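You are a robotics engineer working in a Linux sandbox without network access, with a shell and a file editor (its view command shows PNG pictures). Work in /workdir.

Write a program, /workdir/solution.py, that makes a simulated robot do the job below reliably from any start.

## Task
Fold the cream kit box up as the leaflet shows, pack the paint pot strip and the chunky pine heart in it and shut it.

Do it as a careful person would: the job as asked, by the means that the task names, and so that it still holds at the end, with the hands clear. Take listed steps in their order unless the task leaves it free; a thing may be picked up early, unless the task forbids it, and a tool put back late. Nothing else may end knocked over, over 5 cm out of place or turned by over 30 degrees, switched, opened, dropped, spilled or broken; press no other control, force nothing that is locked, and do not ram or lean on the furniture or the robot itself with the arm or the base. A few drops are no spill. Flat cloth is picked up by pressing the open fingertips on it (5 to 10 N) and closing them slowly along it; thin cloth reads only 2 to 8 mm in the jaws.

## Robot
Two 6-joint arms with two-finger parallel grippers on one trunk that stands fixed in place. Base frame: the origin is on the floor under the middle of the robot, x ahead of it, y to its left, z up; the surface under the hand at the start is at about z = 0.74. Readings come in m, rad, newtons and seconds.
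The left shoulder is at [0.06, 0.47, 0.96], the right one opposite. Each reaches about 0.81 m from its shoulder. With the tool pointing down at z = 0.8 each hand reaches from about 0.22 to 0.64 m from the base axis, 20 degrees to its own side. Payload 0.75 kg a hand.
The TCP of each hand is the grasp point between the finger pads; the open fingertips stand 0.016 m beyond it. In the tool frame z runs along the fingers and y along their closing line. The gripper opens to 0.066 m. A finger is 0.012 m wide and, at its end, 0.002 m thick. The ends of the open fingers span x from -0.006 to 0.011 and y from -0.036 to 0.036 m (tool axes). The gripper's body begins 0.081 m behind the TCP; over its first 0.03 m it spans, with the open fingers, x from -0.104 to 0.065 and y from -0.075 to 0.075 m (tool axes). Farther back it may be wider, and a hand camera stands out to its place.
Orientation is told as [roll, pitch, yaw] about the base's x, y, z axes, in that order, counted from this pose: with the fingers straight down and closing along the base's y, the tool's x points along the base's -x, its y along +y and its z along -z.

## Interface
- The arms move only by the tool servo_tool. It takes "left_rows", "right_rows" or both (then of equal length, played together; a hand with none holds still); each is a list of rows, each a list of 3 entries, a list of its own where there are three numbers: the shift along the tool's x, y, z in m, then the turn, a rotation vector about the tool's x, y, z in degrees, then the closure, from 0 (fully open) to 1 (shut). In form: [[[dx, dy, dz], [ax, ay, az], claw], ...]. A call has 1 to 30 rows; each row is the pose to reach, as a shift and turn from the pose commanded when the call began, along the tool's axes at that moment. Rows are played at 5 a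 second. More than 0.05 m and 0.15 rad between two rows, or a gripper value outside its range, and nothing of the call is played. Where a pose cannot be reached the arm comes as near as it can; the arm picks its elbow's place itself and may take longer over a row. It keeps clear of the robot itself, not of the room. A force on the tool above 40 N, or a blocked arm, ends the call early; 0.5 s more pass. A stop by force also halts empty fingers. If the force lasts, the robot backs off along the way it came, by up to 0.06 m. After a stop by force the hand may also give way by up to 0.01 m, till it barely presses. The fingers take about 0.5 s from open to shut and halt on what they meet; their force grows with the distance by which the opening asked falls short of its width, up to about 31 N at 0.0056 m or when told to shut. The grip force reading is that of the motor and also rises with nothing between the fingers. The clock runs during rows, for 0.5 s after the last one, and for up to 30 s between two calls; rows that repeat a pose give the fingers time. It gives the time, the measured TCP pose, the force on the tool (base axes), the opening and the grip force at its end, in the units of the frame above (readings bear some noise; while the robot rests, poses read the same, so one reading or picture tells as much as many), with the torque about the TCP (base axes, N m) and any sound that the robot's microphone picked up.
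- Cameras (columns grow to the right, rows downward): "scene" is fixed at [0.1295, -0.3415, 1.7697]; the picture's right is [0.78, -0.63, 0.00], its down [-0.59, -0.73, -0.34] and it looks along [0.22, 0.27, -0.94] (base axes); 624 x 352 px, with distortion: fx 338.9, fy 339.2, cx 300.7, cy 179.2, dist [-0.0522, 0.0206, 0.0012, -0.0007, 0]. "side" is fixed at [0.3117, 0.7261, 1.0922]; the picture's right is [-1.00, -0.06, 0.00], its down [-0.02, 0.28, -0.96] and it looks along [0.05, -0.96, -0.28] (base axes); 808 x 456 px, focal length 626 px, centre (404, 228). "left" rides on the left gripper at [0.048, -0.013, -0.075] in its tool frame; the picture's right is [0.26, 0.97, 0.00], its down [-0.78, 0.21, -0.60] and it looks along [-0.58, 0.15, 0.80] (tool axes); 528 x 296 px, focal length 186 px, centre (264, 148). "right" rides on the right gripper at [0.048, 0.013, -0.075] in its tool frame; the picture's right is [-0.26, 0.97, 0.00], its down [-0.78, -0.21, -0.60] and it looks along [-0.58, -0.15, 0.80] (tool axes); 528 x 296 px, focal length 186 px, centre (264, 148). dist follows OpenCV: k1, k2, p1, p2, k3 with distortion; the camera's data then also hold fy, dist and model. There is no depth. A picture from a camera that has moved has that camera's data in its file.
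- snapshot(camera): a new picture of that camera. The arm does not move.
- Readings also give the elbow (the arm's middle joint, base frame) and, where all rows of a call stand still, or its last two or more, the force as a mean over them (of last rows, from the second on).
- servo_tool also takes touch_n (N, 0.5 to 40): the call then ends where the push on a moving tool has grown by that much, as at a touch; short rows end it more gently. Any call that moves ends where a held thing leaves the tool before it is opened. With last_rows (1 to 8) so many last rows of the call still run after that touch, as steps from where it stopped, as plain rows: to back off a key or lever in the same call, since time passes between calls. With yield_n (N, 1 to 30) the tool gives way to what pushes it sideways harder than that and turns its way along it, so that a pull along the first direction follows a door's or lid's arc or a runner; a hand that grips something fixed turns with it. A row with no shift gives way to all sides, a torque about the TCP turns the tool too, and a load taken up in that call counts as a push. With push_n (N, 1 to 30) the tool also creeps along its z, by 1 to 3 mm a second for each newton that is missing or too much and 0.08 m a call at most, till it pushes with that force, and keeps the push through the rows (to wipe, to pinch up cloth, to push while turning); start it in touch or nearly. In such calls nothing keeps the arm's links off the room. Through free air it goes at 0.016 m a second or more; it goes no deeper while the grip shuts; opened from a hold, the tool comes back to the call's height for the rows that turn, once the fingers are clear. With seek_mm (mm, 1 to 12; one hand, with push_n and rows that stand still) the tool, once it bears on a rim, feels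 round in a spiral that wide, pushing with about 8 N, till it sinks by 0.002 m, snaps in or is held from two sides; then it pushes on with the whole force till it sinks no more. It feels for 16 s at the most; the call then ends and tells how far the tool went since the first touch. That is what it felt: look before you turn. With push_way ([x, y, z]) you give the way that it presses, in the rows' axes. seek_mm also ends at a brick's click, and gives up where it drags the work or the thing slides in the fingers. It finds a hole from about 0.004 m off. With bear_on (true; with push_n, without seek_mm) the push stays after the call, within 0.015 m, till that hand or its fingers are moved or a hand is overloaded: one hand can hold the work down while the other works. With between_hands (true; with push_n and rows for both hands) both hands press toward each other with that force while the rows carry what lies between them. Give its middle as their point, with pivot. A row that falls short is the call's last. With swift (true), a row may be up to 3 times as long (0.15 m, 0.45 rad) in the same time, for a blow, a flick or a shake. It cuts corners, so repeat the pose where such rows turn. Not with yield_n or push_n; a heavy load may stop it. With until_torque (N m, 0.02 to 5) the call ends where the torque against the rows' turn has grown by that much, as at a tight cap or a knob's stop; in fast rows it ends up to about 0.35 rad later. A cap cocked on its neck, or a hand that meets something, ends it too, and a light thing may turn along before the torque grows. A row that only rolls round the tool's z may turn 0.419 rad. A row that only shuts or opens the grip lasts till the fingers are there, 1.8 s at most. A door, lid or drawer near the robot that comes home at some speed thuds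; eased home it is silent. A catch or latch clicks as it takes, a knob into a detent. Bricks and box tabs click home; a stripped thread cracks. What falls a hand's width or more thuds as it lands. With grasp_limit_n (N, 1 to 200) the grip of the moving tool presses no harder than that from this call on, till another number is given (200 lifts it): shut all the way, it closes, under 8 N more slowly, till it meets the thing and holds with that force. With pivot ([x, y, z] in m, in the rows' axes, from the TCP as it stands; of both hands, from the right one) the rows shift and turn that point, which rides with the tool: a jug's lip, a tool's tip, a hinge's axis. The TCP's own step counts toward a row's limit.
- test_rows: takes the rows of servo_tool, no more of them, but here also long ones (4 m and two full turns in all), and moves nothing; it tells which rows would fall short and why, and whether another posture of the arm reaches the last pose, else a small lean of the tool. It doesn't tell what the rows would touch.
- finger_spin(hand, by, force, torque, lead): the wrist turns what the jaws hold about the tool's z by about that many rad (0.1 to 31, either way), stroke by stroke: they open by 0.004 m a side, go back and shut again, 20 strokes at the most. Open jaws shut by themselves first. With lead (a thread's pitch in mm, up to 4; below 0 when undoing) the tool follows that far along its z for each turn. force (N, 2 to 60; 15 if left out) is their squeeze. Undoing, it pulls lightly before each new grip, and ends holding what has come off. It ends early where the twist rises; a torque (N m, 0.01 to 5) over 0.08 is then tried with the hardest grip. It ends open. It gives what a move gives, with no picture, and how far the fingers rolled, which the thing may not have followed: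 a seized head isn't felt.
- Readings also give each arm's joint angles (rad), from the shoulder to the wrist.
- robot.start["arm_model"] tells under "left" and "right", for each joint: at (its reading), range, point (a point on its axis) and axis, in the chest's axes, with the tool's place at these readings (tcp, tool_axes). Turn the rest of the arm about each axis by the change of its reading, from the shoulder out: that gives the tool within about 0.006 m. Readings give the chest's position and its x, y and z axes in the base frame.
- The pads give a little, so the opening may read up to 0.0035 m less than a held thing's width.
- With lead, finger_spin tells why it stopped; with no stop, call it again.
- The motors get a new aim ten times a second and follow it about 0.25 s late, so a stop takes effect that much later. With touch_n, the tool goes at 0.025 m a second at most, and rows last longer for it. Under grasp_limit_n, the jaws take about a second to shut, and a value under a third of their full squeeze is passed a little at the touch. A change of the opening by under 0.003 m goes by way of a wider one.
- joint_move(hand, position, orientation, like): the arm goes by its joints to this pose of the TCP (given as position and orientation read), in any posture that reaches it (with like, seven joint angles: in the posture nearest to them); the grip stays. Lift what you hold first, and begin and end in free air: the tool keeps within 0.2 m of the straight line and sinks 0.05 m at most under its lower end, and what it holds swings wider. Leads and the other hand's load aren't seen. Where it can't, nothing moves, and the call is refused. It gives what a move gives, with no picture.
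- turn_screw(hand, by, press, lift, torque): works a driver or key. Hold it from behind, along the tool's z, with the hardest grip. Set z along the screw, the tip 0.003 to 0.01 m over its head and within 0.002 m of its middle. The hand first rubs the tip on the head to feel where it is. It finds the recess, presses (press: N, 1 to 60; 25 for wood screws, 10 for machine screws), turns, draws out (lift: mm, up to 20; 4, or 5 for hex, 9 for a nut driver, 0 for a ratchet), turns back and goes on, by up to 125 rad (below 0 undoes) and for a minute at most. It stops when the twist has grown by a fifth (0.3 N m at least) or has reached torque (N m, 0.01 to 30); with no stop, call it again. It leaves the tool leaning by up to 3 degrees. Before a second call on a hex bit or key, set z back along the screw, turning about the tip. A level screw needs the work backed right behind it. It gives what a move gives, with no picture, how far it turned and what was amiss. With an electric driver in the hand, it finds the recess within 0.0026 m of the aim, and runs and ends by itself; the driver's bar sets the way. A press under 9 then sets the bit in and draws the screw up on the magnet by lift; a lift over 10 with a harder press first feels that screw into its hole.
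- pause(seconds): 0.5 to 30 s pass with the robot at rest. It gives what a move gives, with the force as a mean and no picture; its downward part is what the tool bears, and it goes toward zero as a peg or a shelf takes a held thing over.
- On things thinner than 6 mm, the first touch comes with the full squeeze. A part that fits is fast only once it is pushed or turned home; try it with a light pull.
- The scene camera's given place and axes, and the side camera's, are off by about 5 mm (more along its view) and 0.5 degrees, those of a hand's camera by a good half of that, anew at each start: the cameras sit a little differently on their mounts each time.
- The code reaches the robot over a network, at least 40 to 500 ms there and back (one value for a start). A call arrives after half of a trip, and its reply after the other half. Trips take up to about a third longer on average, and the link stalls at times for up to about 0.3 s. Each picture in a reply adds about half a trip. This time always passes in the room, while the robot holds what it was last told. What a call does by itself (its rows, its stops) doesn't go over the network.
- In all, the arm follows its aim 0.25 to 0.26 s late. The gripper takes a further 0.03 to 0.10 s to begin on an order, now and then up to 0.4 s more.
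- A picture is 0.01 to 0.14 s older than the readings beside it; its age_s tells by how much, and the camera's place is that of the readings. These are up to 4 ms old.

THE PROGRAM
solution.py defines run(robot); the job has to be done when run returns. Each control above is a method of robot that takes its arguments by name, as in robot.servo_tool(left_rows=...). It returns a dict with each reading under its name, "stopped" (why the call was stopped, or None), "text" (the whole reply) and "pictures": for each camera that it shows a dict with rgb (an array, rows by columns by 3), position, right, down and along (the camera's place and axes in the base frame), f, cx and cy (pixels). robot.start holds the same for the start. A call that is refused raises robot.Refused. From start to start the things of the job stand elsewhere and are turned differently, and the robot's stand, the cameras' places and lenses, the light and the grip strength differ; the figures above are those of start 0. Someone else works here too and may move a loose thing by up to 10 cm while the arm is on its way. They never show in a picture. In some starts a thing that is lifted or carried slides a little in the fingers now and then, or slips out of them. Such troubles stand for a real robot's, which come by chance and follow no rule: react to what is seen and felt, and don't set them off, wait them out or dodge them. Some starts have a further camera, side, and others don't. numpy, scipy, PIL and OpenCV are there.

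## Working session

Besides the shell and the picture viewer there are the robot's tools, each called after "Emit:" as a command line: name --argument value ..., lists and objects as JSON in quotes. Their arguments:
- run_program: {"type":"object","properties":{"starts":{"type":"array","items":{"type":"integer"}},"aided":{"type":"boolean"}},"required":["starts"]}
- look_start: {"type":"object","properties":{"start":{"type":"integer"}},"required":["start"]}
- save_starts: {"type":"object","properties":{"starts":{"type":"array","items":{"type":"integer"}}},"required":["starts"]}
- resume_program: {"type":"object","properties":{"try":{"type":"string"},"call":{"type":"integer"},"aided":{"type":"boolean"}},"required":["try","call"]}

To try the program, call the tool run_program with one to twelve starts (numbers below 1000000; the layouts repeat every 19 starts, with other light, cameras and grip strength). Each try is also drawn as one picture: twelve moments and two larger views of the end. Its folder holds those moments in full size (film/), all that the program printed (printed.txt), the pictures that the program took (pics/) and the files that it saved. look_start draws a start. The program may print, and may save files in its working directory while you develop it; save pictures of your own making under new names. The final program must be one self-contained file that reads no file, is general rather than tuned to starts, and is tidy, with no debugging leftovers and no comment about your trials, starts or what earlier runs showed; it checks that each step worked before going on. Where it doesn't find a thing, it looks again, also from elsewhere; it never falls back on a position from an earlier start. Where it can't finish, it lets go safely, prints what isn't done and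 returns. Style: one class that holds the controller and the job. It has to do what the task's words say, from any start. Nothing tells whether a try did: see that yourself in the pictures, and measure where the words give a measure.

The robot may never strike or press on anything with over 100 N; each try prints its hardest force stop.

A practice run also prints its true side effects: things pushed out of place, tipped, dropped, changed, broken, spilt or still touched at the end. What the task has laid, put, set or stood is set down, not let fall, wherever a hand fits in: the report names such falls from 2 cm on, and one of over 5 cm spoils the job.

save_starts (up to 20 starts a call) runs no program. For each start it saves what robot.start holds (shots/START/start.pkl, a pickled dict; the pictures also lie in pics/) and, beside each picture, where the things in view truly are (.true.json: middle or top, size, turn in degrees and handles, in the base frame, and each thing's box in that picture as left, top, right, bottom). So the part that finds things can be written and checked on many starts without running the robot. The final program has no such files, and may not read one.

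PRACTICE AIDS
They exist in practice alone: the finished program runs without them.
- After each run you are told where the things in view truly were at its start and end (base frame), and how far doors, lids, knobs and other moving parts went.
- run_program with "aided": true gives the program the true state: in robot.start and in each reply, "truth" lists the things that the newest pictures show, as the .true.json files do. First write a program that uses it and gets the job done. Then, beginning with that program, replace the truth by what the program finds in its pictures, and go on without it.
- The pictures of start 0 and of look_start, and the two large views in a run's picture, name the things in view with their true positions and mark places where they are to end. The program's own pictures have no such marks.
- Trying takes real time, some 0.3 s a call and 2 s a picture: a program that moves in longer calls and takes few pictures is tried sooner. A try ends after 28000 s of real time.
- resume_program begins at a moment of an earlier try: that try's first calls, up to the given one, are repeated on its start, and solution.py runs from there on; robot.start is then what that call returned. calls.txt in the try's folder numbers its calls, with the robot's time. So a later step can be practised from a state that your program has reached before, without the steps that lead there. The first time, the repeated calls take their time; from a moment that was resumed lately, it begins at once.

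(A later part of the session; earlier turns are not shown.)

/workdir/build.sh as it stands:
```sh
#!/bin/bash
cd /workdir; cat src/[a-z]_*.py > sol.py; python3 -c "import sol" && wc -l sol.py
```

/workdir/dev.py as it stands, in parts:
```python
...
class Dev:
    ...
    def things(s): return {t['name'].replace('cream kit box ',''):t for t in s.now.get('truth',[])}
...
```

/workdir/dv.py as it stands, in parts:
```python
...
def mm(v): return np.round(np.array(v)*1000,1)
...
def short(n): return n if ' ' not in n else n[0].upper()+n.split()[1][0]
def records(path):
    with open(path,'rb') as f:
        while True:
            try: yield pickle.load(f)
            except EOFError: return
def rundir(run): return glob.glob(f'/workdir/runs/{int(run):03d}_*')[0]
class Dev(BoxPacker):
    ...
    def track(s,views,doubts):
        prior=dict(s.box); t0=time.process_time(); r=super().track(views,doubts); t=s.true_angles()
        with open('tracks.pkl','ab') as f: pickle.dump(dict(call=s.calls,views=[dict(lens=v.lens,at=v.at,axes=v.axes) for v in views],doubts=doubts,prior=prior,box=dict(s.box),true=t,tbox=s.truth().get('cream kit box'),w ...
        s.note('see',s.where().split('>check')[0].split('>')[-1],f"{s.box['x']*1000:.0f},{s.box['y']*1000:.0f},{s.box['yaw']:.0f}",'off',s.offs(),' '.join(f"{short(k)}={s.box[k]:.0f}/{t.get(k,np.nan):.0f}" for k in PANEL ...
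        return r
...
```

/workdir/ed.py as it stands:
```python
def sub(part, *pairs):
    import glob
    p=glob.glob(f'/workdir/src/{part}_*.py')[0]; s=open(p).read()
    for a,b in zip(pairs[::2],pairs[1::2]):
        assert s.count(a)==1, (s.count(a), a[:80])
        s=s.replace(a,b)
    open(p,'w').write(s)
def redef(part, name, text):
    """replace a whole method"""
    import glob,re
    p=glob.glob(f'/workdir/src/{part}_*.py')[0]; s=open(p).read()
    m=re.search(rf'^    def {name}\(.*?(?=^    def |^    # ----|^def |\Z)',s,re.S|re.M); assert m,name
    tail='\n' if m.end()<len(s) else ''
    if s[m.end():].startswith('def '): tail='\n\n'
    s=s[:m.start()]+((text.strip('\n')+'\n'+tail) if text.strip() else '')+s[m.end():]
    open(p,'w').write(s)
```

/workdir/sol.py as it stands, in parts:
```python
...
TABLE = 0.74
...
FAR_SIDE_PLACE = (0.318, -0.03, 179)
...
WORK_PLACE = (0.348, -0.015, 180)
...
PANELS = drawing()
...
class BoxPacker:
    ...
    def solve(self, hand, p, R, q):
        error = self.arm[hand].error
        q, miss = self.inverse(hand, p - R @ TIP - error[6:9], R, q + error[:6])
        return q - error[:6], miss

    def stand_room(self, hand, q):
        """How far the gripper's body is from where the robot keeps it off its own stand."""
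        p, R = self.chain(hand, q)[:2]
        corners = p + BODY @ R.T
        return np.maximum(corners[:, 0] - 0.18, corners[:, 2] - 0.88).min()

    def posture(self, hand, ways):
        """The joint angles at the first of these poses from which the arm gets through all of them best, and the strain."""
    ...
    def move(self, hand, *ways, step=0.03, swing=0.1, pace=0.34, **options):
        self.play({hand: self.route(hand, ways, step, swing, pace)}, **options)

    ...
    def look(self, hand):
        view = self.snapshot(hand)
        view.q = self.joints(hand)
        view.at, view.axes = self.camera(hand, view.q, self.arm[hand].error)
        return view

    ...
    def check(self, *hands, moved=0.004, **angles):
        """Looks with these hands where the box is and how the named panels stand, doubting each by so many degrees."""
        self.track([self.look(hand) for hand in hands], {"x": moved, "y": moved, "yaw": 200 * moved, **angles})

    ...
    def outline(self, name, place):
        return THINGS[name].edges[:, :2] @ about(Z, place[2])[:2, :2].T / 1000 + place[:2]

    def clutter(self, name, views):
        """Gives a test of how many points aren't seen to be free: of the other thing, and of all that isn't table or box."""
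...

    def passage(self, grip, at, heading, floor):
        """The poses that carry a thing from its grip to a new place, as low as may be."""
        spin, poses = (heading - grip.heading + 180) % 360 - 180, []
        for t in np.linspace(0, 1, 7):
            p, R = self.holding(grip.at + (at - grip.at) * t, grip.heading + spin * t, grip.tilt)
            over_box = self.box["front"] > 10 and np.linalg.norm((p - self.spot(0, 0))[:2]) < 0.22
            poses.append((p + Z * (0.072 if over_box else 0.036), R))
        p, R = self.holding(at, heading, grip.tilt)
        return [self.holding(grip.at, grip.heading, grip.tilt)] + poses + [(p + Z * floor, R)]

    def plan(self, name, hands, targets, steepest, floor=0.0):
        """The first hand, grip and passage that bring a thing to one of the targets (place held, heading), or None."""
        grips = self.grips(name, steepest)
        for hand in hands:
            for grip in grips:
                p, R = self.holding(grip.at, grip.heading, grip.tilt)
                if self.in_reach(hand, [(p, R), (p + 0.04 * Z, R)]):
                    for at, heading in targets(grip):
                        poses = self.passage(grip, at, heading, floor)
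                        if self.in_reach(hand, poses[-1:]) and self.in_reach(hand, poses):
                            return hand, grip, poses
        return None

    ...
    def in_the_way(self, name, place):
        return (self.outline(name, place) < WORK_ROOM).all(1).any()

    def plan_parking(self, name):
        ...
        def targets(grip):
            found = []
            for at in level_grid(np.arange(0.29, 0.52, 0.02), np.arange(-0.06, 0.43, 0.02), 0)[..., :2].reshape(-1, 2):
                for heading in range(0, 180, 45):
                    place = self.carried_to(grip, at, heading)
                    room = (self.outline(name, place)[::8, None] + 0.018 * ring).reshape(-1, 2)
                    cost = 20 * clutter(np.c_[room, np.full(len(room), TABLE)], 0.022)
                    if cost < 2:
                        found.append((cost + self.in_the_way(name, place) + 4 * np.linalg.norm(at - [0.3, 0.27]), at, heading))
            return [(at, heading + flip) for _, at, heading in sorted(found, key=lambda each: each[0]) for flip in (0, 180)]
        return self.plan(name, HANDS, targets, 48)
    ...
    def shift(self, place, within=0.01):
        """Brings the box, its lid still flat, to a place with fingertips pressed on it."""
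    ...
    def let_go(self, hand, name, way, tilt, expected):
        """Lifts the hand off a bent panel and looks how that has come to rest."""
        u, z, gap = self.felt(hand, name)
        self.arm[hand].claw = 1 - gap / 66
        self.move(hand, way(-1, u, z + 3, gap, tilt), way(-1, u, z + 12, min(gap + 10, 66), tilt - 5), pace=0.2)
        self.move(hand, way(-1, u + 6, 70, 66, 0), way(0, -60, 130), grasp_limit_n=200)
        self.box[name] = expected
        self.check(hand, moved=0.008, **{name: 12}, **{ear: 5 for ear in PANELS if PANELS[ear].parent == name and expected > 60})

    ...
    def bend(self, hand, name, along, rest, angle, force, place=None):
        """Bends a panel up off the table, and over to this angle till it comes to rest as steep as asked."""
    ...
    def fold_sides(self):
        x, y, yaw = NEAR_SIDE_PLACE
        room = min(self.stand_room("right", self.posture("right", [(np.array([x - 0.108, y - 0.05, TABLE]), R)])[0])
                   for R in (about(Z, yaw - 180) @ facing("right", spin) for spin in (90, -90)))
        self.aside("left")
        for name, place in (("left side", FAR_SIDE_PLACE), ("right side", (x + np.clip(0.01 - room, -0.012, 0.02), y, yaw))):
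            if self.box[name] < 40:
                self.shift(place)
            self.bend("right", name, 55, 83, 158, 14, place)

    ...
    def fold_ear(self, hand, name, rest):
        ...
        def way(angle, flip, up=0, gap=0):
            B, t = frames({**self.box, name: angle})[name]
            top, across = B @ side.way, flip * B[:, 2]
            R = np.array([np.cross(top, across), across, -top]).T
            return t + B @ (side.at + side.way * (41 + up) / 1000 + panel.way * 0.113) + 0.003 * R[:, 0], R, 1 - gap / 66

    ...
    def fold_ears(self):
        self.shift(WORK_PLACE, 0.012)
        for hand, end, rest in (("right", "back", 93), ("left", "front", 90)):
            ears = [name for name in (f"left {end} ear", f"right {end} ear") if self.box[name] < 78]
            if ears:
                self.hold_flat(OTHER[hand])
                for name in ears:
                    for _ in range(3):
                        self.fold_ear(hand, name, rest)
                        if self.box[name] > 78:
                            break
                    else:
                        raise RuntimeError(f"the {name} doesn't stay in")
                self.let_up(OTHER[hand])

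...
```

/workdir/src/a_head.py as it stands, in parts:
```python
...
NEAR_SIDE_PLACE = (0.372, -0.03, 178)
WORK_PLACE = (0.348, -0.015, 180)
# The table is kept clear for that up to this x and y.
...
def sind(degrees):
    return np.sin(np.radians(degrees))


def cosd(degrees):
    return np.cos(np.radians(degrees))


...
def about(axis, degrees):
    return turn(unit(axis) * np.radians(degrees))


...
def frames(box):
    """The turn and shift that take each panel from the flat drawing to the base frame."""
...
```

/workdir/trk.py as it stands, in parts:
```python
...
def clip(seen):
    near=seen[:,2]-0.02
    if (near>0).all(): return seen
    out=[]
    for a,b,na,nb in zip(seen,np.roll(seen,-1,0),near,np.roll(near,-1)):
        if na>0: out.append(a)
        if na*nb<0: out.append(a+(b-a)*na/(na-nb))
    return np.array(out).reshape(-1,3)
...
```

```bash
cd /workdir && python3 br.py 82; grep -E "spy|carry" runs/082_start3/log.txt | sed 's/  */ /g' | cut -c1-110 | tail -22
```

```text
## start0
|learn_arms 26 t48|
 |park 63 t124|
 67:R440,-243,143 79:R425,-70,148 95:R342,-30,169 111:R318,-36,176 |lay_out 141 t263|
 151:Ls=17/16 159:Ls=31/26 167:Ls=40/36 175:Ls=65/64 184:R316,-33,175 192:Ls=72/72 200:Ls=77/77 208:Ls=78/80 218:R317,-32,175 226:Ls=79/82 235:R385,-33,172 251:R393,-30,176 259:Rs=6/11 267:Rs=39/24 
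  273 FAILED row 2 (right hand): Fd @ [let_go:1080430, play:89, play:415] Rs=35 Ls=81 box=401,-23,176
 281:Rs=35/35 Ls=81/nan 284:Rs=35/35 Ls=83/nan 294:R319,-32,180 302:Ls=80/83 310:Ls=79/83 318:Ls=79/84 328:R387,-28,179 336:Rs=68/64 344:Rs=78/75 352:Rs=82/79 Rb=1/-5 |fold_sides 352 t655 Rs=79 Ls=82 Rf=-5 Rb=-5 box=410,-26,178|
 361:R346,-19,182 367:Ls=83/82 Rb=1/-5 Lb=-1/-0 374:Ls=83/83 Rb=1/-5 Lb=88/87 376:Rs=77/78 Rb=-4/-5 383:Rs=78/77 Rb=88/86 390:Ls=83/82 Lf=0/-0 396:Ls=81/82 Lf=84/83 398:Rs=75/77 Rf=-5/-5 
  398 FAILED a pose is out of the left arms reach @ [fold_ears:1194, fold_ear:1177430, route:324] Rs=77 Ls=82 Rf=-5 Rb=86 Lb=87 ridge=1 lid=1 box=343,-14,182
 409:Rf=-2/-5 Lf=78/83 Rb=88/86 Lb=88/87 412:Rf=-1/-5 Lf=81/83 Rb=87/86 Lb=87/87 
  418 FAILED the arm fell short of a pose @ [fold_ear:1175, go:433, play:89, play:419] Rs=77 Ls=82 Rf=-5 Rb=86 Lb=87 ridge=1 box=344,-14,182

## start10
|learn_arms 26 t54|
 
  52 FAILED row 9 (left hand): the held thing left the tool; @ [carry:893430, play:89, play:415] box=382,-11,188
 |park 78 t155|
 82:R391,-12,188 98:R331,-30,181 107:R317,-33,182 |lay_out 137 t267|
 147:Ls=10/6 155:Ls=27/21 163:Ls=37/32 171:Ls=60/60 180:R315,-36,181 188:Ls=66/65 196:Ls=73/73 204:Ls=77/77 213:R316,-37,181 221:Ls=80/80 231:R383,-32,178 239:Rs=6/6 247:Rs=28/23 255:Rs=38/33 263:Rs=66/64 271:Rs=76/75 279:Rs=81/80 |fold_sides 279 t557 Rs=80 Ls=79 Rf=-1 Rb=-1 box=407,-29,177|
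 288:R346,-16,180 294:Ls=78/79 Lb=1/0 301:Ls=78/77 Lb=89/86 303:Rs=79/79 Rb=-0/-1 310:Rs=79/78 Rb=89/86 317:Ls=76/77 Lf=1/0 
  319 FAILED a pose is out of the left arms reach @ [fold_ears:1194, fold_ear:1180430, route:324] Rs=78 Ls=77 Lf=2 Rb=86 Lb=86 ridge=1 box=339,-15,180
 330:Rf=-0/-1 Lf=3/1 Rb=85/86 Lb=85/86 333:Rf=-0/-1 Lf=1/1 Rb=87/86 Lb=87/86 339:Ls=77/77 Lf=1/1 
  341 FAILED a pose is out of the left arms reach @ [fold_ears:1194, fold_ear:1180430, route:324] Rs=78 Ls=77 Lf=2 Rb=86 Lb=86 ridge=1 box=341,-15,181

## start3
|learn_arms 26 t54|
 
  76 FAILED row 3 (left hand): the held thing left the tool; @ [carry:896430, play:89, play:415] box=311,-225,156
 
  101 FAILED the paint pot strip is nowhere to be seen @ [park:920, find:779] box=311,-225,156
 
  122 FAILED the paint pot strip is nowhere to be seen @ [park:920, find:779] box=311,-225,156

[31 65] spy paint 0.95 [323. 100. 32.] [315. 99. 752.] 211.0 0
[35 75] spy pine 0.65 [583. -70. 276.] [576. -69. 750.] 276.0 0
[38 83] spy paint 0.97 [323. 100. 32.] [315. 99. 752.] 211.0 0
[40 88] carry paint left tilt 8 head 90 to [289. 260. 746.7] cpu 7
[42 93] spy paint 1.00 [322. 100. 32.] [315. 99. 752.] 211.0 0
[50 111] spy paint 0.99 [289. 263. 0.] [284. 262. 752.] 179.0 0
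[53 119] spy pine 0.64 [583. -70. 276.] [576. -69. 750.] 276.0 0
[55 123] carry pine right tilt 24 head 46 to [290. 163.1 748. ] cpu 8
[57 129] spy pine 0.97 [584. -69. 276.] [576. -69. 750.] 276.0 0
[66 155] spy pine 0.89 [279. 161. 314.] [273. 161. 750.] 314.0 0
[68 159] carry pine left tilt 0 head 134 to [370. 320. 746.] cpu 9
[70 163] spy pine 0.94 [278. 161. 312.] [273. 161. 750.] 314.0 0
[74 175] REPLY stopped in row 3 (left hand) the held thing left the tool; the commanded pose is now the measur
[74 175] TROUBLE the arm was stopped: stopped in row 3 (left hand): the held thing left the tool; the comma at
[76 179] FAILED the arm was stopped: stopped in row 3 (left hand): the held thing left the tool; @ ['carry:896
[85 194] spy paint 0.27 None [304. 312. 753.] 236.0 85
[89 202] spy paint 0.24 None [304. 312. 753.] 236.0 85
[110 241] spy paint 0.25 None [304. 312. 753.] 236.0 85
```

```bash
cd /workdir && cat > th.py <<'E'
import sys; from dv import *
run,a,b=sys.argv[1],int(sys.argv[2]),int(sys.argv[3])
for d in records(f'/workdir/runs/{run}/states.pkl'):
    if a<=d.get('calls',0)<=b:
        n=d['now']; h=sys.argv[4] if len(sys.argv)>4 else 'left'
        print(d['calls'],mm(n[h+'_position']),n[h+'_opening'],[(t['name'][:5],mm(t['centre']).astype(int).tolist(),t['yaw'],t.get('tilt')) for t in n['truth'] if t['name'].startswith(('paint','chunky'))])
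E
python3 th.py 082_start3 70 77;  python3 th.py 082_start10 49 55; cat > t7.py <<'E'
from dv import *
d=[d for d in records('runs/082_start10/states.pkl') if d.get('calls',0)==317][0]
s=Dev.__new__(Dev); s.__dict__.update(d); s.quiet=True
def way(name,angle,flip,pitch=0,slant=0):
    panel,side=PANELS[name],PANELS[PANELS[name].parent]
    B,t=frames({**s.box,name:angle})[name]; top,across=B@side.way,flip*B[:,2]
    R=about(across,slant)@np.array([np.cross(top,across),across,-top]).T
    return t+B@(side.at+side.way*0.041+panel.way*0.113),R,1
for x,y in((0.348,-0.015),(0.335,-0.015),(0.348,0.0)):
 for sd in(77,85):
  s.box.update(x=x,y=y,yaw=180,**{'left side':sd,'right side':sd})
  for name in('left front ear','right front ear','left back ear','right back ear'):
    hand='left' if 'front' in name else 'right'; o=[]
    for flip in(1,-1):
        ws=[way(name,a,flip) for a in np.linspace(0,168,15)]
        q,st=s.posture(hand,ws); ms=[];rm=[];qs=[]
        for w in ws: q,m=s.solve(hand,*w[:2],q); ms.append(m); rm.append(s.stand_room(hand,q)); qs.append(q)
        o.append(f"f{flip} st {st:.1f} miss {max(ms)*1000:.0f}@{np.argmax(np.array(ms)>.001)*12} room {min(rm)*1000:.0f} roll {qs[0][5]:.1f}>{qs[-1][5]:.1f} cam {max(-R[0,0] for _,R,_ in ws):.1f}")
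    print(x,y,sd,short(name),' | '.join(o))
print(s.arm['left'].range.round(2).tolist())
E
python3 t7.py
```

```text
70 [270.8 167.6 867.8] 0.0655 [('paint', [284, 262, 752], 179.0, 0), ('chunk', [273, 161, 750], -46.0, 0)]
71 [268.6 169.7 764.8] 0.0655 [('paint', [284, 262, 752], 179.0, 0), ('chunk', [273, 161, 750], -46.0, 0)]
72 [269.4 170.3 763.6] 0.0485 [('paint', [284, 262, 752], 179.0, 0), ('chunk', [273, 164, 750], -47.0, 1)]
73 [369.2 316.  783.7] 0.0505 [('paint', [335, 316, 755], -118.0, 19), ('chunk', [378, 316, 767], -3.0, 16)]
74 [363.5 320.7 757.7] 0.0 [('paint', [304, 312, 753], -124.0, 85), ('chunk', [386, 342, 750], -47.0, 0)]
75 [364.5 320.9 758.6] 0.0161 [('paint', [304, 312, 753], -124.0, 85), ('chunk', [387, 343, 750], -47.0, 0)]
76 [367.9 320.4 843.7] 0.0161 [('paint', [304, 312, 753], -124.0, 85), ('chunk', [387, 343, 750], -47.0, 0)]
77 [368.  319.7 844.7] 0.0321 [('paint', [304, 312, 753], -124.0, 85), ('chunk', [387, 343, 750], -47.0, 0)]
49 [459.6 249.5 760. ] 0.0485 [('paint', [355, 302, 752], -99.0, 0), ('chunk', [458, 252, 750], 147.0, 0)]
50 [427.7 261.7 800.1] 0.0 [('paint', [355, 302, 752], -99.0, 0), ('chunk', [480, 250, 750], 147.0, 0)]
51 [430.  261.1 802. ] 0.0159 [('paint', [355, 302, 752], -99.0, 0), ('chunk', [480, 250, 750], 147.0, 0)]
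52 [431.6 260.7 885.6] 0.0159 [('paint', [355, 302, 752], -99.0, 0), ('chunk', [480, 250, 750], 147.0, 0)]
53 [432.6 259.4 888.3] 0.0317 [('paint', [355, 302, 752], -99.0, 0), ('chunk', [480, 250, 750], 147.0, 0)]
55 [432.9 260.4 889.2] 0.0663 [('paint', [355, 302, 752], -99.0, 0), ('chunk', [480, 250, 750], 147.0, 0)]
0.348 -0.015 77 Lf f1 st 625.5 miss 199@0 room 116 roll -3.0>-0.9 cam 0.0 | f-1 st 29.5 miss 29@168 room 153 roll -0.9>2.2 cam 1.0
0.348 -0.015 77 Rf f1 st 133.3 miss 16@168 room -32 roll -0.2>-3.0 cam -0.0 | f-1 st 39.3 miss 0@0 room -17 roll 3.0>0.0 cam 1.0
0.348 -0.015 77 Lb f1 st 0.5 miss 0@0 room 150 roll -0.8>2.2 cam 1.0 | f-1 st 613.2 miss 210@0 room 114 roll -2.9>-0.9 cam -0.0
0.348 -0.015 77 Rb f1 st 47.5 miss 0@0 room -20 roll 3.1>0.1 cam 1.0 | f-1 st 117.7 miss 16@168 room -25 roll -0.1>-2.9 cam 0.0
0.348 -0.015 85 Lf f1 st 505.3 miss 188@0 room 93 roll -3.0>-0.9 cam 0.0 | f-1 st 0.4 miss 0@0 room 131 roll -0.8>2.2 cam 1.0
0.348 -0.015 85 Rf f1 st 110.1 miss 53@156 room -15 roll -0.4>-3.0 cam -0.0 | f-1 st 1.5 miss 0@0 room -1 roll 2.7>-0.2 cam 1.0
0.348 -0.015 85 Lb f1 st 0.4 miss 0@0 room 128 roll -0.8>2.2 cam 1.0 | f-1 st 547.1 miss 197@0 room 91 roll -2.9>-0.9 cam -0.0
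0.348 -0.015 85 Rb f1 st 4.8 miss 0@0 room -5 roll 2.8>-0.1 cam 1.0 | f-1 st 101.4 miss 57@156 room -8 roll -0.3>-2.9 cam 0.0
0.335 -0.015 77 Lf f1 st 557.5 miss 198@0 room 103 roll -3.0>-0.9 cam 0.0 | f-1 st 0.5 miss 0@0 room 140 roll -0.9>2.2 cam 1.0
0.335 -0.015 77 Rf f1 st 136.7 miss 10@168 room -32 roll -0.1>-3.0 cam -0.0 | f-1 st 72.6 miss 0@0 room -26 roll 3.0>0.1 cam 1.0
0.335 -0.015 77 Lb f1 st 0.5 miss 0@0 room 137 roll -0.8>2.2 cam 1.0 | f-1 st 603.6 miss 208@0 room 101 roll -2.9>-0.9 cam -0.0
0.335 -0.015 77 Rb f1 st 65.5 miss 0@0 room -21 roll 3.1>0.1 cam 1.0 | f-1 st 114.1 miss 10@168 room -26 roll -0.0>-2.9 cam 0.0
0.335 -0.015 85 Lf f1 st 490.1 miss 185@0 room 80 roll -3.0>-0.9 cam 0.0 | f-1 st 0.4 miss 0@0 room 118 roll -0.8>2.2 cam 1.0
0.335 -0.015 85 Rf f1 st 109.3 miss 47@156 room -15 roll -0.4>-3.0 cam -0.0 | f-1 st 23.6 miss 0@0 room -12 roll 2.8>-0.1 cam 1.0
0.335 -0.015 85 Lb f1 st 0.4 miss 0@0 room 115 roll -0.8>2.3 cam 1.0 | f-1 st 531.9 miss 195@0 room 78 roll -2.9>-0.9 cam -0.0
0.335 -0.015 85 Rb f1 st 14.6 miss 0@0 room -6 roll 2.8>-0.1 cam 1.0 | f-1 st 93.2 miss 51@156 room -8 roll -0.3>-2.9 cam 0.0
0.348 0.0 77 Lf f1 st 592.3 miss 205@0 room 116 roll -3.0>-1.0 cam 0.0 | f-1 st 0.5 miss 0@0 room 153 roll -0.9>2.2 cam 1.0
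0.348 0.0 77 Rf f1 st 132.7 miss 16@168 room -32 roll -0.2>-3.0 cam -0.0 | f-1 st 39.2 miss 0@0 room -17 roll 3.0>0.0 cam 1.0
0.348 0.0 77 Lb f1 st 0.5 miss 0@0 room 150 roll -0.8>2.2 cam 1.0 | f-1 st 588.2 miss 205@0 room 114 roll -2.9>-0.9 cam -0.0
0.348 0.0 77 Rb f1 st 47.5 miss 0@0 room -20 roll 3.1>0.1 cam 1.0 | f-1 st 117.6 miss 16@168 room -25 roll -0.1>-2.9 cam 0.0
0.348 0.0 85 Lf f1 st 527.5 miss 193@0 room 93 roll -3.0>-0.9 cam 0.0 | f-1 st 0.4 miss 0@0 room 131 roll -0.8>2.2 cam 1.0
0.348 0.0 85 Rf f1 st 113.4 miss 54@156 room -14 roll -0.4>-3.0 cam -0.0 | f-1 st 1.5 miss 0@0 room -1 roll 2.7>-0.2 cam 1.0
0.348 0.0 85 Lb f1 st 0.4 miss 0@0 room 128 roll -0.8>2.3 cam 1.0 | f-1 st 524.2 miss 193@0 room 91 roll -2.9>-0.9 cam -0.0
0.348 0.0 85 Rb f1 st 4.8 miss 0@0 room -5 roll 2.8>-0.1 cam 1.0 | f-1 st 97.1 miss 55@156 room -8 roll -0.3>-2.9 cam 0.0
[[-3.05, 3.05], [-1.82, 1.22], [0.03, 3.11], [-3.05, 3.05], [-1.83, 2.2], [-3.05, 3.05]]
```

```bash
cd /workdir && cat > t7.py <<'E'
from dv import *
d=[d for d in records('runs/082_start10/states.pkl') if d.get('calls',0)==317][0]
s=Dev.__new__(Dev); s.__dict__.update(d); s.quiet=True
def way(name,angle,flip,slant=0):
    panel,side=PANELS[name],PANELS[PANELS[name].parent]
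    B,t=frames({**s.box,name:angle})[name]; top,across=B@(cosd(slant)*side.way+sind(slant)*panel.way),flip*B[:,2]
    R=np.array([np.cross(top,across),across,-top]).T
    return t+B@(side.at+side.way*0.041+panel.way*0.113),R,1
for x,y in((0.362,-0.025),(0.336,-0.005)):
 for sl in(0,8,-8):
  s.box.update(x=x,y=y,yaw=180,**{'left side':90,'right side':90}); o=[]
  for name in('left front ear','right front ear','left back ear','right back ear'):
    hand='left' if 'front' in name else 'right'; b=[]
    for flip in(1,-1):
        ws=[way(name,a,flip,sl) for a in np.linspace(0,168,15)]
        q,st=s.posture(hand,ws); ms=[];rm=[];qs=[]
        for w in ws: q,m=s.solve(hand,*w[:2],q); ms.append(m); rm.append(s.stand_room(hand,q)); qs.append(q)
        b.append((st,f"{short(name)} st {st:.1f} miss {max(ms)*1000:.0f} room {min(rm)*1000:.0f}@{np.argmin(rm)*12} sh {max(q[1] for q in qs):.2f}"))
    o.append(min(b)[1])
  print(x,y,sl,' | '.join(o))
E
python3 t7.py
```

```text
0.362 -0.025 0 Lf st 0.4 miss 0 room 132@48 sh 1.05 | Rf st 0.6 miss 0 room 24@24 sh 0.76 | Lb st 0.4 miss 0 room 129@120 sh 0.86 | Rb st 0.6 miss 0 room 18@0 sh 0.61
0.362 -0.025 8 Lf st 5.5 miss 5 room 118@60 sh 1.21 | Rf st 0.6 miss 0 room 26@12 sh 0.87 | Lb st 0.5 miss 0 room 115@120 sh 0.93 | Rb st 0.6 miss 0 room 17@0 sh 0.71
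0.362 -0.025 -8 Lf st 0.4 miss 0 room 143@132 sh 0.95 | Rf st 0.6 miss 0 room 18@24 sh 0.67 | Lb st 0.4 miss 0 room 141@132 sh 0.80 | Rb st 0.6 miss 0 room 14@156 sh 0.54
0.336 -0.005 0 Lf st 0.4 miss 0 room 107@48 sh 0.89 | Rf st 2.0 miss 0 room -2@24 sh 0.67 | Lb st 0.4 miss 0 room 103@120 sh 0.85 | Rb st 0.6 miss 0 room 1@12 sh 0.63
0.336 -0.005 8 Lf st 0.5 miss 0 room 92@60 sh 0.98 | Rf st 0.6 miss 0 room 3@0 sh 0.76 | Lb st 0.5 miss 0 room 89@120 sh 0.93 | Rb st 3.1 miss 0 room -8@0 sh 0.72
0.336 -0.005 -8 Lf st 0.4 miss 0 room 117@132 sh 0.82 | Rf st 10.8 miss 0 room -6@156 sh 0.59 | Lb st 0.4 miss 0 room 115@132 sh 0.79 | Rb st 12.7 miss 0 room -7@36 sh 0.55
```

```bash
cd /workdir
python3 - <<'E'
from ed import *
sub('e',"""        self.move(hand, way(-1, u + 6, 70, 66, 0), way(0, -60, 130), grasp_limit_n=200)
        self.box[name] = expected
        self.check(hand, moved=0.008, **{name: 12}, **{ear: 5 for ear in PANELS if PANELS[ear].parent == name and expected > 60})""",
"""        self.move(hand, way(-1, u + 6, 70, 66, 0), way(0, 40, 100), grasp_limit_n=200)
        views = [self.look(hand)]
        self.move(hand, way(0, -60, 130))
        self.box[name] = expected
        ears = {ear: 5 for ear in PANELS if PANELS[ear].parent == name and expected > 60}
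        self.track(views + [self.look(hand)], {"x": 0.008, "y": 0.004, "yaw": 1.5, name: 12, **ears})""",
"""        for name, place in (("left side", FAR_SIDE_PLACE), ("right side", (x + np.clip(0.01 - room, -0.012, 0.02), y, yaw))):""",
"""        near = x + np.clip(0.01 - room, -0.012, 0.02), y, yaw
        for name, place, force in (("left side", FAR_SIDE_PLACE, 19), ("right side", near, 13)):""",
"""            if self.box[name] < 40:
                self.shift(place)
            self.bend("right", name, 55, 83, 158, 14, place)""","""            if self.box[name] < 79:
                self.shift(place)
                self.bend("right", name, 55, 83, 165, force, place)""",
"B, t = frames({**self.box, name: angle})[name]\n            top","B, t = frames({**self.box, panel.parent: 90, name: angle})[name]\n            top",
"self.shift(WORK_PLACE, 0.012)","self.shift(WORK_PLACE, 0.009)")
sub('a',"(0.348, -0.015, 180)","(0.35, -0.015, 180)")
sub('d',"""                    cost = 20 * clutter(np.c_[room, np.full(len(room), TABLE)], 0.022)
                    if cost < 2:
                        found.append((cost + self.in_the_way(name, place) + 4 * np.linalg.norm(at - [0.3, 0.27]), at, heading))""",
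"""                    cost = 20 * clutter(np.c_[room, np.full(len(room), TABLE)], 0.022)
                    if cost < 2:
                        cost += self.in_the_way(name, place) + 0.5 * self.crosses(name, grip.at, at)
                        found.append((cost + 4 * np.linalg.norm(at - [0.3, 0.32]), at, heading))""",
"""    def passage(self, grip, at, heading, floor):
        \"\"\"The poses that carry a thing from its grip to a new place, as low as may be.\"\"\"
        spin, poses = (heading - grip.heading + 180) % 360 - 180, []
""","""    def crosses(self, name, start, end):
        \"\"\"Whether a thing, carried straight from one place to another, passes over the other thing.\"\"\"
        line = np.linspace(start, end, 20)[:, None]
        return any(np.linalg.norm(line - self.outline(other, place)[::4], axis=2).min() < 0.045
                   for other, place in self.things.items() if other != name)

    def passage(self, name, grip, at, heading, floor):
        \"\"\"The poses that carry a thing from its grip to a new place, as low as may be.\"\"\"
        spin, poses, low = (heading - grip.heading + 180) % 360 - 180, [], 0.048 if self.crosses(name, grip.at, at) else 0.025
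""","(0.072 if over_box else 0.036)","(0.072 if over_box else low)","poses = self.passage(grip, at","poses = self.passage(name, grip, at")
E
./build.sh; python3 - <<'E'
import re
s=open('/workdir/dv.py').read()
s=s.replace("def rundir(run): return glob.glob(f'/workdir/runs/{int(run):03d}_*')[0]","def rundir(run): return '/workdir/runs/'+run if isinstance(run,str) and '_' in run else glob.glob(f'/workdir/runs/{int(run):03d}_*')[0]")
open('/workdir/dv.py','w').write(s)
E
```

```text
1471 sol.py
```

Emit:
run_program --starts '[10,3,0]' --aided true

```text
start 10: the program ran to its end; ended at 1077 s after 556 calls; force stops 0; side effects: none; picture: runs/083_start10/film.png
truly, at the start (base frame, m): cream kit box middle [0.382, -0.011, 0.741], turned -172.0 degrees; paint pot strip middle [0.355, 0.302, 0.752], turned -99.0 degrees; cream kit box inside top [0.382, -0.012, 0.742], turned -172.0 degrees; chunky pine heart middle [0.459, 0.251, 0.75], turned 147.0 degrees; cream kit box right side middle [0.28, -0.025, 0.741], turned to -0.0 degrees (shut 90.0, open 0.0); cream kit box back wall middle [0.396, -0.117, 0.741], turned to -0.0 degrees (shut 90.0, open 0.0); cream kit box right back ear middle [0.295, -0.13, 0.741], turned to 0.0 degrees (shut 90.0, open 0.0); cream kit box front wall middle [0.367, 0.095, 0.741], turned to -0.0 degrees (shut 90.0, open 0.0); cream kit box inner wall middle [0.359, 0.152, 0.741], turned to -0.0 degrees (shut 90.0, open 0.0); cream kit box right front ear middle [0.266, 0.081, 0.741], turned to -0.0 degrees (shut 90.0, open 0.0); cream kit box left side middle [0.484, 0.003, 0.741], turned to -0.0 degrees (shut 90.0, open 0.0); cream kit box wall top middle [0.363, 0.124, 0.741], turned to -0.0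 degrees (shut 90.0, open 0.0); cream kit box left back ear middle [0.498, -0.102, 0.741], turned to 0.0 degrees (shut 90.0, open 0.0); cream kit box left front ear middle [0.469, 0.109, 0.741], turned to -0.0 degrees (shut 90.0, open 0.0); cream kit box lid middle [0.41, -0.218, 0.741], turned to 0.0 degrees (shut 90.0, open 0.0); blue sock middle [0.549, 0.345, 0.744], its own corners (two of the hem, then the upper outer ends) [[0.408, 0.382, 0.745], [0.541, 0.279, 0.745], [0.701, 0.352, 0.746], [0.674, 0.402, 0.747]], the middle of its top edge [0.521, 0.35, 0.741], 100% lying open
truly, at the end (base frame, m): cream kit box middle [0.348, -0.01, 0.741], turned -179.0 degrees; paint pot strip middle [0.355, 0.302, 0.752], turned -99.0 degrees; cream kit box inside top [0.348, -0.011, 0.742], turned -179.0 degrees; chunky pine heart middle [0.273, 0.331, 0.75], turned -91.0 degrees; cream kit box inner wall middle [0.346, 0.078, 0.795], turned to 73.9 degrees (shut 90.0, open 0.0); cream kit box left front ear middle [0.396, 0.072, 0.77], turned to 83.8 degrees (shut 90.0, open 0.0); cream kit box right side middle [0.269, -0.011, 0.768], turned to 84.3 degrees (shut 90.0, open 0.0); cream kit box wall top middle [0.346, 0.103, 0.786], turned to 38.4 degrees (shut 90.0, open 0.0); cream kit box right front ear middle [0.297, 0.07, 0.77], turned to 85.5 degrees (shut 90.0, open 0.0); cream kit box front wall middle [0.346, 0.087, 0.762], turned to 52.4 degrees (shut 90.0, open 0.0); cream kit box left side middle [0.426, -0.008, 0.768], turned to 84.8 degrees (shut 90.0, open 0.0); cream kit box right back ear middle [0.297, -0.098, 0.77], turned to 69.4 degrees (shut 90.0, open 0.0); cream kit box left back ear middle [0.399, -0.089, 0.77], turned to 85.1 degrees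 (shut 90.0, open 0.0); cream kit box back wall middle [0.35, -0.117, 0.741], turned to 0.0 degrees (shut 90.0, open 0.0); cream kit box right lid wing middle [0.259, -0.224, 0.741], turned to 0.7 degrees (shut 90.0, open 0.0); cream kit box lid middle [0.351, -0.219, 0.741], turned to 0.0 degrees (shut 90.0, open 0.0)
truly, parts that move: cream kit box right side turns from 90 (shut) to 0 (open) degrees: -0 at the start, -0 to 146.7 on the way, 84.3 at the end; cream kit box back wall turns from 90 (shut) to 0 (open) degrees: -0 at the start, -4 to 3.4 on the way, 0 at the end; cream kit box right back ear turns from 90 (shut) to 0 (open) degrees: 0 at the start, -15 to 160 on the way, 69.4 at the end; cream kit box front wall turns from 90 (shut) to 0 (open) degrees: -0 at the start, -0.2 to 92.5 on the way, 52.4 at the end; cream kit box inner wall turns from 90 (shut) to 0 (open) degrees: -0 at the start, -0.2 to 145.1 on the way, 73.9 at the end; cream kit box right front ear turns from 90 (shut) to 0 (open) degrees: -0 at the start, -14.9 to 164 on the way, 85.5 at the end; cream kit box left side turns from 90 (shut) to 0 (open) degrees: -0 at the start, -0 to 145.6 on the way, 84.8 at the end; cream kit box wall top turns from 90 (shut) to 0 (open) degrees: -0 at the start, -0 to 72.2 on the way, 38.4 at the end

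start 3: the program ran to its end; ended at 1367 s after 648 calls; force stops 1, the hardest at 40 N; side effects: kit box front is still touched; kit box lid is still touched; picture: runs/083_start3/film.png
truly, at the start (base frame, m): cream kit box middle [0.311, -0.225, 0.741], turned 156.0 degrees; paint pot strip middle [0.315, 0.099, 0.752], turned -149.0 degrees; cream kit box inside top [0.31, -0.227, 0.742], turned 156.0 degrees; chunky pine heart middle [0.576, -0.069, 0.75], turned -84.0 degrees; cream kit box back wall middle [0.267, -0.323, 0.741], turned to -0.0 degrees (shut 90.0, open 0.0); cream kit box left back ear middle [0.361, -0.364, 0.741], turned to 0.0 degrees (shut 90.0, open 0.0); cream kit box right front ear middle [0.26, -0.086, 0.741], turned to -0.0 degrees (shut 90.0, open 0.0); cream kit box left side middle [0.404, -0.267, 0.741], turned to -0.0 degrees (shut 90.0, open 0.0); cream kit box inner wall middle [0.377, -0.075, 0.741], turned to -0.0 degrees (shut 90.0, open 0.0); cream kit box lid middle [0.226, -0.417, 0.741], turned to 0.0 degrees (shut 90.0, open 0.0); cream kit box left lid wing middle [0.309, -0.458, 0.741], turned to 0.0 degrees (shut 90.0, open 0.0); cream kit box wall top middle [0.366, -0.101, 0.741], turned to -0.0 degrees (shut 90.0, open 0.0); cream kit box front wall middle [0.354, -0.127, 0.741], turned to -0.0 degrees (shut 90.0, open 0.0); cream kit box right side middle [0.217, -0.184, 0.741], turned to -0.0 degrees (shut 90.0, open 0.0); cream kit box left front ear middle [0.448, -0.169, 0.741], turned to -0.0 degrees (shut 90.0, open 0.0); cream kit box lid flap middle [0.186, -0.507, 0.741], turned to 0.0 degrees (shut 90.0, open 0.0)
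truly, at the end (base frame, m): cream kit box middle [0.352, -0.004, 0.741], turned 178.0 degrees; paint pot strip middle [0.352, -0.036, 0.754], turned 179.0 degrees; cream kit box inside top [0.352, -0.006, 0.742], turned 178.0 degrees; chunky pine heart middle [0.347, 0.018, 0.752], turned -48.0 degrees; cream kit box wall top middle [0.354, 0.073, 0.794], turned to 83.3 degrees (shut 90.0, open 0.0); cream kit box front wall middle [0.354, 0.076, 0.768], turned to 90.5 degrees (shut 90.0, open 0.0); cream kit box inner wall middle [0.354, 0.07, 0.768], turned to 95.8 degrees (shut 90.0, open 0.0); cream kit box back wall middle [0.35, -0.086, 0.768], turned to 87.4 degrees (shut 90.0, open 0.0); cream kit box left front ear middle [0.401, 0.072, 0.768], turned to 90.8 degrees (shut 90.0, open 0.0); cream kit box left back ear middle [0.398, -0.083, 0.768], turned to 89.4 degrees (shut 90.0, open 0.0); cream kit box right back ear middle [0.302, -0.081, 0.768], turned to 89.4 degrees (shut 90.0, open 0.0); cream kit box lid middle [0.351, -0.039, 0.853], turned to 41.4 degrees (shut 90.0, open 0.0); cream kit box left lid wing middle [0.428, -0.024, 0.843], turned to 77.4 degrees (shut 90.0, open 0.0); cream kit box left side middle [0.428, -0.006, 0.768], turned to 88.9 degrees (shut 90.0, open 0.0); cream kit box lid flap middle [0.353, 0.03, 0.913], turned to 50.9 degrees (shut 90.0, open 0.0); blue sock middle [0.549, 0.145, 0.743], its own corners (two of the hem, then the upper outer ends) [[0.408, 0.183, 0.745], [0.541, 0.079, 0.745], [0.701, 0.152, 0.745], [0.674, 0.202, 0.747]], the middle of its top edge [0.521, 0.15, 0.741], 100% lying open
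truly, parts that move: cream kit box back wall turns from 90 (shut) to 0 (open) degrees: -0 at the start, -1.2 to 89.3 on the way, 87.4 at the end; cream kit box left back ear turns from 90 (shut) to 0 (open) degrees: 0 at the start, -9.8 to 165.5 on the way, 89.4 at the end; cream kit box right front ear turns from 90 (shut) to 0 (open) degrees: -0 at the start, -13.4 to 160.8 on the way, 90.8 at the end; cream kit box left side turns from 90 (shut) to 0 (open) degrees: -0 at the start, -0 to 144.3 on the way, 88.9 at the end; cream kit box inner wall turns from 90 (shut) to 0 (open) degrees: -0 at the start, -0.1 to 146.3 on the way, 95.8 at the end; cream kit box lid turns from 90 (shut) to 0 (open) degrees: 0 at the start, -0.6 to 97.6 on the way, 41.4 at the end; cream kit box left lid wing turns from 90 (shut) to 0 (open) degrees: 0 at the start, 0 to 157.4 on the way, 77.4 at the end; cream kit box wall top turns from 90 (shut) to 0 (open) degrees: -0 at the start, -0.1 to 85.2 on the way, 83.3 at the end

start 0: the program ran to its end; ended at 1052 s after 589 calls; force stops 2, the hardest at 40 N; side effects: none; picture: runs/083_start0/film.png
truly, at the start (base frame, m): cream kit box middle [0.438, -0.236, 0.741], turned 143.0 degrees; paint pot strip middle [0.532, 0.143, 0.752], turned 20.0 degrees; cream kit box inside top [0.437, -0.237, 0.742], turned 143.0 degrees; chunky pine heart middle [0.381, 0.161, 0.75], turned -122.0 degrees; cream kit box right side middle [0.356, -0.174, 0.741], turned to -0.0 degrees (shut 90.0, open 0.0); cream kit box right back ear middle [0.292, -0.259, 0.741], turned to 0.0 degrees (shut 90.0, open 0.0); cream kit box right front ear middle [0.421, -0.089, 0.741], turned to -0.0 degrees (shut 90.0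, open 0.0); cream kit box back wall middle [0.374, -0.321, 0.741], turned to -0.0 degrees (shut 90.0, open 0.0); cream kit box right lid wing middle [0.236, -0.35, 0.741], turned to 0.0 degrees (shut 90.0, open 0.0); cream kit box front wall middle [0.503, -0.151, 0.741], turned to -0.0 degrees (shut 90.0, open 0.0); cream kit box wall top middle [0.52, -0.128, 0.741], turned to -0.0 degrees (shut 90.0, open 0.0); cream kit box inner wall middle [0.538, -0.105, 0.741], turned to -0.0 degrees (shut 90.0, open 0.0); cream kit box lid middle [0.312, -0.403, 0.741], turned to 0.0 degrees (shut 90.0, open 0.0)
truly, at the end (base frame, m): cream kit box middle [0.394, -0.028, 0.741], turned 178.0 degrees; paint pot strip middle [0.341, 0.288, 0.752], turned 46.0 degrees; cream kit box inside top [0.394, -0.03, 0.743], turned 178.0 degrees; chunky pine heart middle [0.273, 0.318, 0.75], turned -134.0 degrees; cream kit box inner wall middle [0.397, 0.061, 0.798], turned to 74.4 degrees (shut 90.0, open 0.0); cream kit box wall top middle [0.398, 0.085, 0.786], turned to 31.1 degrees (shut 90.0, open 0.0); cream kit box left front ear middle [0.448, 0.051, 0.771], turned to 82.9 degrees (shut 90.0, open 0.0); cream kit box right side middle [0.314, -0.025, 0.767], turned to 82.2 degrees (shut 90.0, open 0.0); cream kit box front wall middle [0.398, 0.068, 0.762], turned to 52.6 degrees (shut 90.0, open 0.0); cream kit box right front ear middle [0.346, 0.054, 0.771], turned to 84.1 degrees (shut 90.0, open 0.0); cream kit box left side middle [0.474, -0.031, 0.767], turned to 81.6 degrees (shut 90.0, open 0.0); cream kit box right back ear middle [0.339, -0.11, 0.771], turned to 77.3 degrees (shut 90.0, open 0.0); cream kit box left back ear middle [0.443, -0.111, 0.771],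 turned to 84.3 degrees (shut 90.0, open 0.0); cream kit box back wall middle [0.39, -0.135, 0.741], turned to -0.0 degrees (shut 90.0, open 0.0); cream kit box right lid wing middle [0.293, -0.238, 0.741], turned to 0.5 degrees (shut 90.0, open 0.0); cream kit box lid middle [0.386, -0.238, 0.741], turned to 0.0 degrees (shut 90.0, open 0.0)
truly, parts that move: cream kit box right side turns from 90 (shut) to 0 (open) degrees: -0 at the start, -0 to 146.1 on the way, 82.2 at the end; cream kit box right back ear turns from 90 (shut) to 0 (open) degrees: 0 at the start, -13.6 to 161.4 on the way, 77.3 at the end; cream kit box right front ear turns from 90 (shut) to 0 (open) degrees: -0 at the start, -13.4 to 162.3 on the way, 84.1 at the end; cream kit box back wall turns from 90 (shut) to 0 (open) degrees: -0 at the start, -3.7 to 2.8 on the way, -0 at the end; cream kit box right lid wing turns from 90 (shut) to 0 (open) degrees: 0 at the start, 0 to 0.8 on the way, 0.5 at the end; cream kit box front wall turns from 90 (shut) to 0 (open) degrees: -0 at the start, -0.3 to 93.6 on the way, 52.6 at the end; cream kit box wall top turns from 90 (shut) to 0 (open) degrees: -0 at the start, -0.8 to 56.7 on the way, 31.1 at the end; cream kit box inner wall turns from 90 (shut) to 0 (open) degrees: -0 at the start, -0.2 to 139 on the way, 74.4 at the end
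```

```bash
cd /workdir && python3 br.py 83 130
```

```text
## start0
136:R321,-29,177 |lay_out 166 t297|
 177:Ls=8/5 187:Ls=26/22 197:Ls=34/31 207:Ls=48/46 217:Ls=59/58 226:R317,-35,176 236:Ls=71/71 246:Ls=78/77 256:Ls=78/81 265:R385,-35,173 281:R389,-33,177 291:Rs=11/10 301:Rs=26/24 311:Rs=35/33 321:Rs=59/57 330:R390,-34,177 340:Rs=72/70 350:Rs=80/78 360:Rs=84/82 |fold_sides 360 t637 Rs=82 Ls=80 Rf=-3 Rb=-3 Rw=1 box=405,-28,176|
 375:R356,-18,179 381:Ls=79/80 Lb=1/-0 388:Ls=81/81 Lb=86/86 390:Rs=80/81 Rb=-2/-3 397:Rs=82/82 Rb=88/86 404:Ls=81/81 Lf=1/-0 410:Ls=82/82 Lf=83/83 412:Rs=80/82 Rf=-2/-3 419:Rs=82/82 Rf=85/84 |fold_ears 420 t777 Rs=82 Rf=84 Lf=83 Rb=86 Lb=86 ridge=1 box=347,-14,180|
 434:inner=11/nan 444:inner=18/nan 454:inner=25/nan 464:inner=53/49 Ls=82/74 474:inner=71/68 Ls=82/74 484:inner=76/73 Ls=82/74 491:front=0/-0 inner=76/73 Ls=82/74 496:front=32/27 inner=64/70 Ls=82/74 
  503 FAILED row 3 (left hand): Fd @ [roll_front:1233430, play:89, play:415] Rs=80 Ls=80 Rf=109 Lf=107 Rb=86 Lb=86 front=93 ridge=4 inner=84 box=350,-14,179
 514:front=48/52 ridge=8/1 inner=76/74 517:front=49/52 ridge=12/1 inner=65/74 523:front=49/51 ridge=12/1 inner=66/74 Ls=82/75 
  530 FAILED row 3 (left hand): Fd @ [roll_front:1233430, play:89, play:415] Rs=80 Ls=80 Rf=102 Lf=102 Rb=86 Lb=85 front=92 ridge=8 inner=83 box=352,-16,178
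 541:front=47/52 ridge=20/1 inner=72/74 544:front=47/52 ridge=15/1 inner=71/74 550:front=46/52 ridge=15/1 inner=67/74 
  586 FAILED the inner walls tabs didnt click @ [fold_front:1275] Rs=86 Ls=86 Rf=89 Lf=89 Rb=77 Lb=84 front=85 ridge=34 inner=90 back=3 lid=3 box=395,-5,178 tilt=11

## start10
136:Ls=31/30 146:Ls=60/60 156:Ls=73/72 166:Ls=80/79 175:R315,-32,182 185:Ls=82/83 201:R387,-32,178 211:Rs=12/10 221:Rs=25/23 231:Rs=34/33 241:Rs=66/65 251:Rs=75/74 261:Rs=82/81 |fold_sides 261 t508 Rs=81 Ls=82 Rf=-4 Lf=-1 Rb=-4 Lb=-2 box=402,-29,177|
 277:R355,-15,179 283:Ls=82/82 Lb=-1/-2 290:Ls=84/83 Lb=89/87 292:Rs=80/80 Rb=-2/-4 299:Rs=81/81 Rb=89/86 306:Ls=83/83 Lf=-1/-1 313:Ls=83/83 Lf=83/83 315:Rs=79/81 Rf=-4/-4 322:Rs=81/81 Rf=86/86 |fold_ears 323 t659 Rs=81 Rf=86 Lf=83 Rb=86 Lb=87 front=1 ridge=1 box=344,-13,179|
 337:inner=10/nan 347:inner=17/nan 357:inner=23/nan 367:inner=29/nan 377:inner=52/48 Rf=86/79 387:inner=81/77 Rf=86/79 394:front=1/0 inner=79/77 Rf=86/79 399:front=27/28 inner=76/72 
  435 FAILED the inner walls tabs didnt click @ [fold_front:1275] Rs=84 Ls=84 Rf=86 Lf=84 Rb=82 Lb=86 front=52 ridge=37 inner=75 Rw=1 box=366,-15,178
 446:front=51/52 ridge=29/37 inner=85/75 Rb=89/82 449:front=50/52 ridge=28/37 inner=84/75 Rb=89/82 455:front=52/52 ridge=28/37 inner=82/74 Rb=89/82 
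  490 FAILED the inner walls tabs didnt click @ [fold_front:1275] Rs=84 Ls=84 Rf=85 Lf=84 Rb=69 Lb=85 front=52 ridge=37 inner=75 Rw=1 box=414,-18,178
 501:front=51/52 ridge=49/37 inner=56/75 Rb=89/69 504:front=50/52 ridge=49/37 inner=63/75 Rb=89/69 513:R349,-16,182 519:front=50/50 ridge=49/37 inner=61/74 Rb=89/69 
  553 FAILED the inner walls tabs didnt click @ [fold_front:1275] Rs=84 Ls=85 Rf=86 Lf=84 Rb=69 Lb=85 front=52 ridge=38 inner=74 Rw=1 box=348,-10,181

## start3
133:R327,-32,173 148:R320,-31,176 164:R315,-22,177 |lay_out 194 t403|
 205:Ls=2/0 215:Ls=3/1 226:Ls=18/18 236:Ls=28/28 246:Ls=60/59 256:Ls=72/72 266:R305,-25,178 276:Ls=79/79 286:Ls=82/82 295:R372,-33,175 306:Rs=8/11 316:Rs=12/23 326:Rs=33/31 336:Rs=66/64 346:Rs=76/74 356:Rs=82/80 |fold_sides 356 t736 Rs=80 Ls=81 Rf=-2 Rb=-2 box=391,-35,172|
 372:R356,-17,177 378:Ls=81/81 Lb=1/-0 385:Ls=82/82 Lb=88/87 387:Rs=80/79 Rb=-1/-2 394:Rs=81/80 Rb=90/87 401:Ls=82/82 Lf=0/-0 408:Ls=82/83 Lf=84/84 410:Rs=79/80 Rf=-1/-2 417:Rs=82/81 Rf=85/85 |fold_ears 418 t892 Rs=81 Rf=85 Lf=84 Rb=87 Lb=87 ridge=1 box=348,-22,178|
 433:inner=14/nan 443:inner=24/nan 453:inner=29/nan 463:inner=61/60 Rs=82/75 Rf=85/78 473:inner=78/76 Rs=82/75 Rf=85/78 480:front=0/0 inner=76/76 Rs=82/75 Rf=85/78 485:front=32/28 inner=66/71 Rs=82/75 
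  492 FAILED row 3 (left hand): Fd @ [roll_front:1233430, play:89, play:415] Rs=81 Ls=81 Rf=105 Lf=106 Rb=87 Lb=87 front=93 ridge=3 inner=89 box=349,-20,178
 503:front=48/52 ridge=5/1 inner=78/77 506:front=50/52 ridge=4/1 inner=76/77 512:front=50/52 inner=75/77 537:ridge=90/84 inner=90/95 |fold_front 537 t1119 Rs=89 Rf=90 Lf=90 Rb=86 Lb=87 front=90 ridge=84 inner=95 Rw=1 box=360,-23,177|
 546:R350,-12,178 562:ridge=90/84 572:ridge=90/84 582:ridge=90/84 inner=90/96 back=35/36 lid=39/37 flap=-1/2 584:ridge=90/84 inner=90/96 back=36/35 lid=37/nan Lw=1/0 590:ridge=90/84 inner=90/96 back=38/35 lid=39/nan Lw=85/82 592:ridge=90/84 inner=90/96 back=36/35 lid=41/nan Rw=0/1 599:ridge=90/84 inner=90/96 back=37/36 lid=36/nan Rw=86/84 601:ridge=90/84 inner=90/96 back=37/36 lid=35/36 flap=-5/-4 608:ridge=90/84 inner=90/96 back=15/14 lid=40/39 flap=50/51 |fold_lid 609 t1282 Rs=89 Ls=89 Rf=90 Lf=90 Rb=87 Lb=87 front=90 ridge=84 inner=96 back=14 lid=39 flap=51 box=343,-9,178|
 |pack 634 t1342 Rs=89 Ls=89 Rf=90 Lf=90 Rb=87 Lb=87 front=90 ridge=84 inner=96 back=14 Rw=84 flap=51 box=343,-9,178|
 637:ridge=90/84 inner=90/96 back=15/nan lid=39/39 flap=51/51 
  645 FAILED the lid jams @ [shut:1400, nudge:1391] Ls=89 Rf=91 Lf=91 Rb=89 Lb=89 front=90 ridge=83 inner=96 back=86 lid=42 Rw=78 Lw=78 box=352,-4,178
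```

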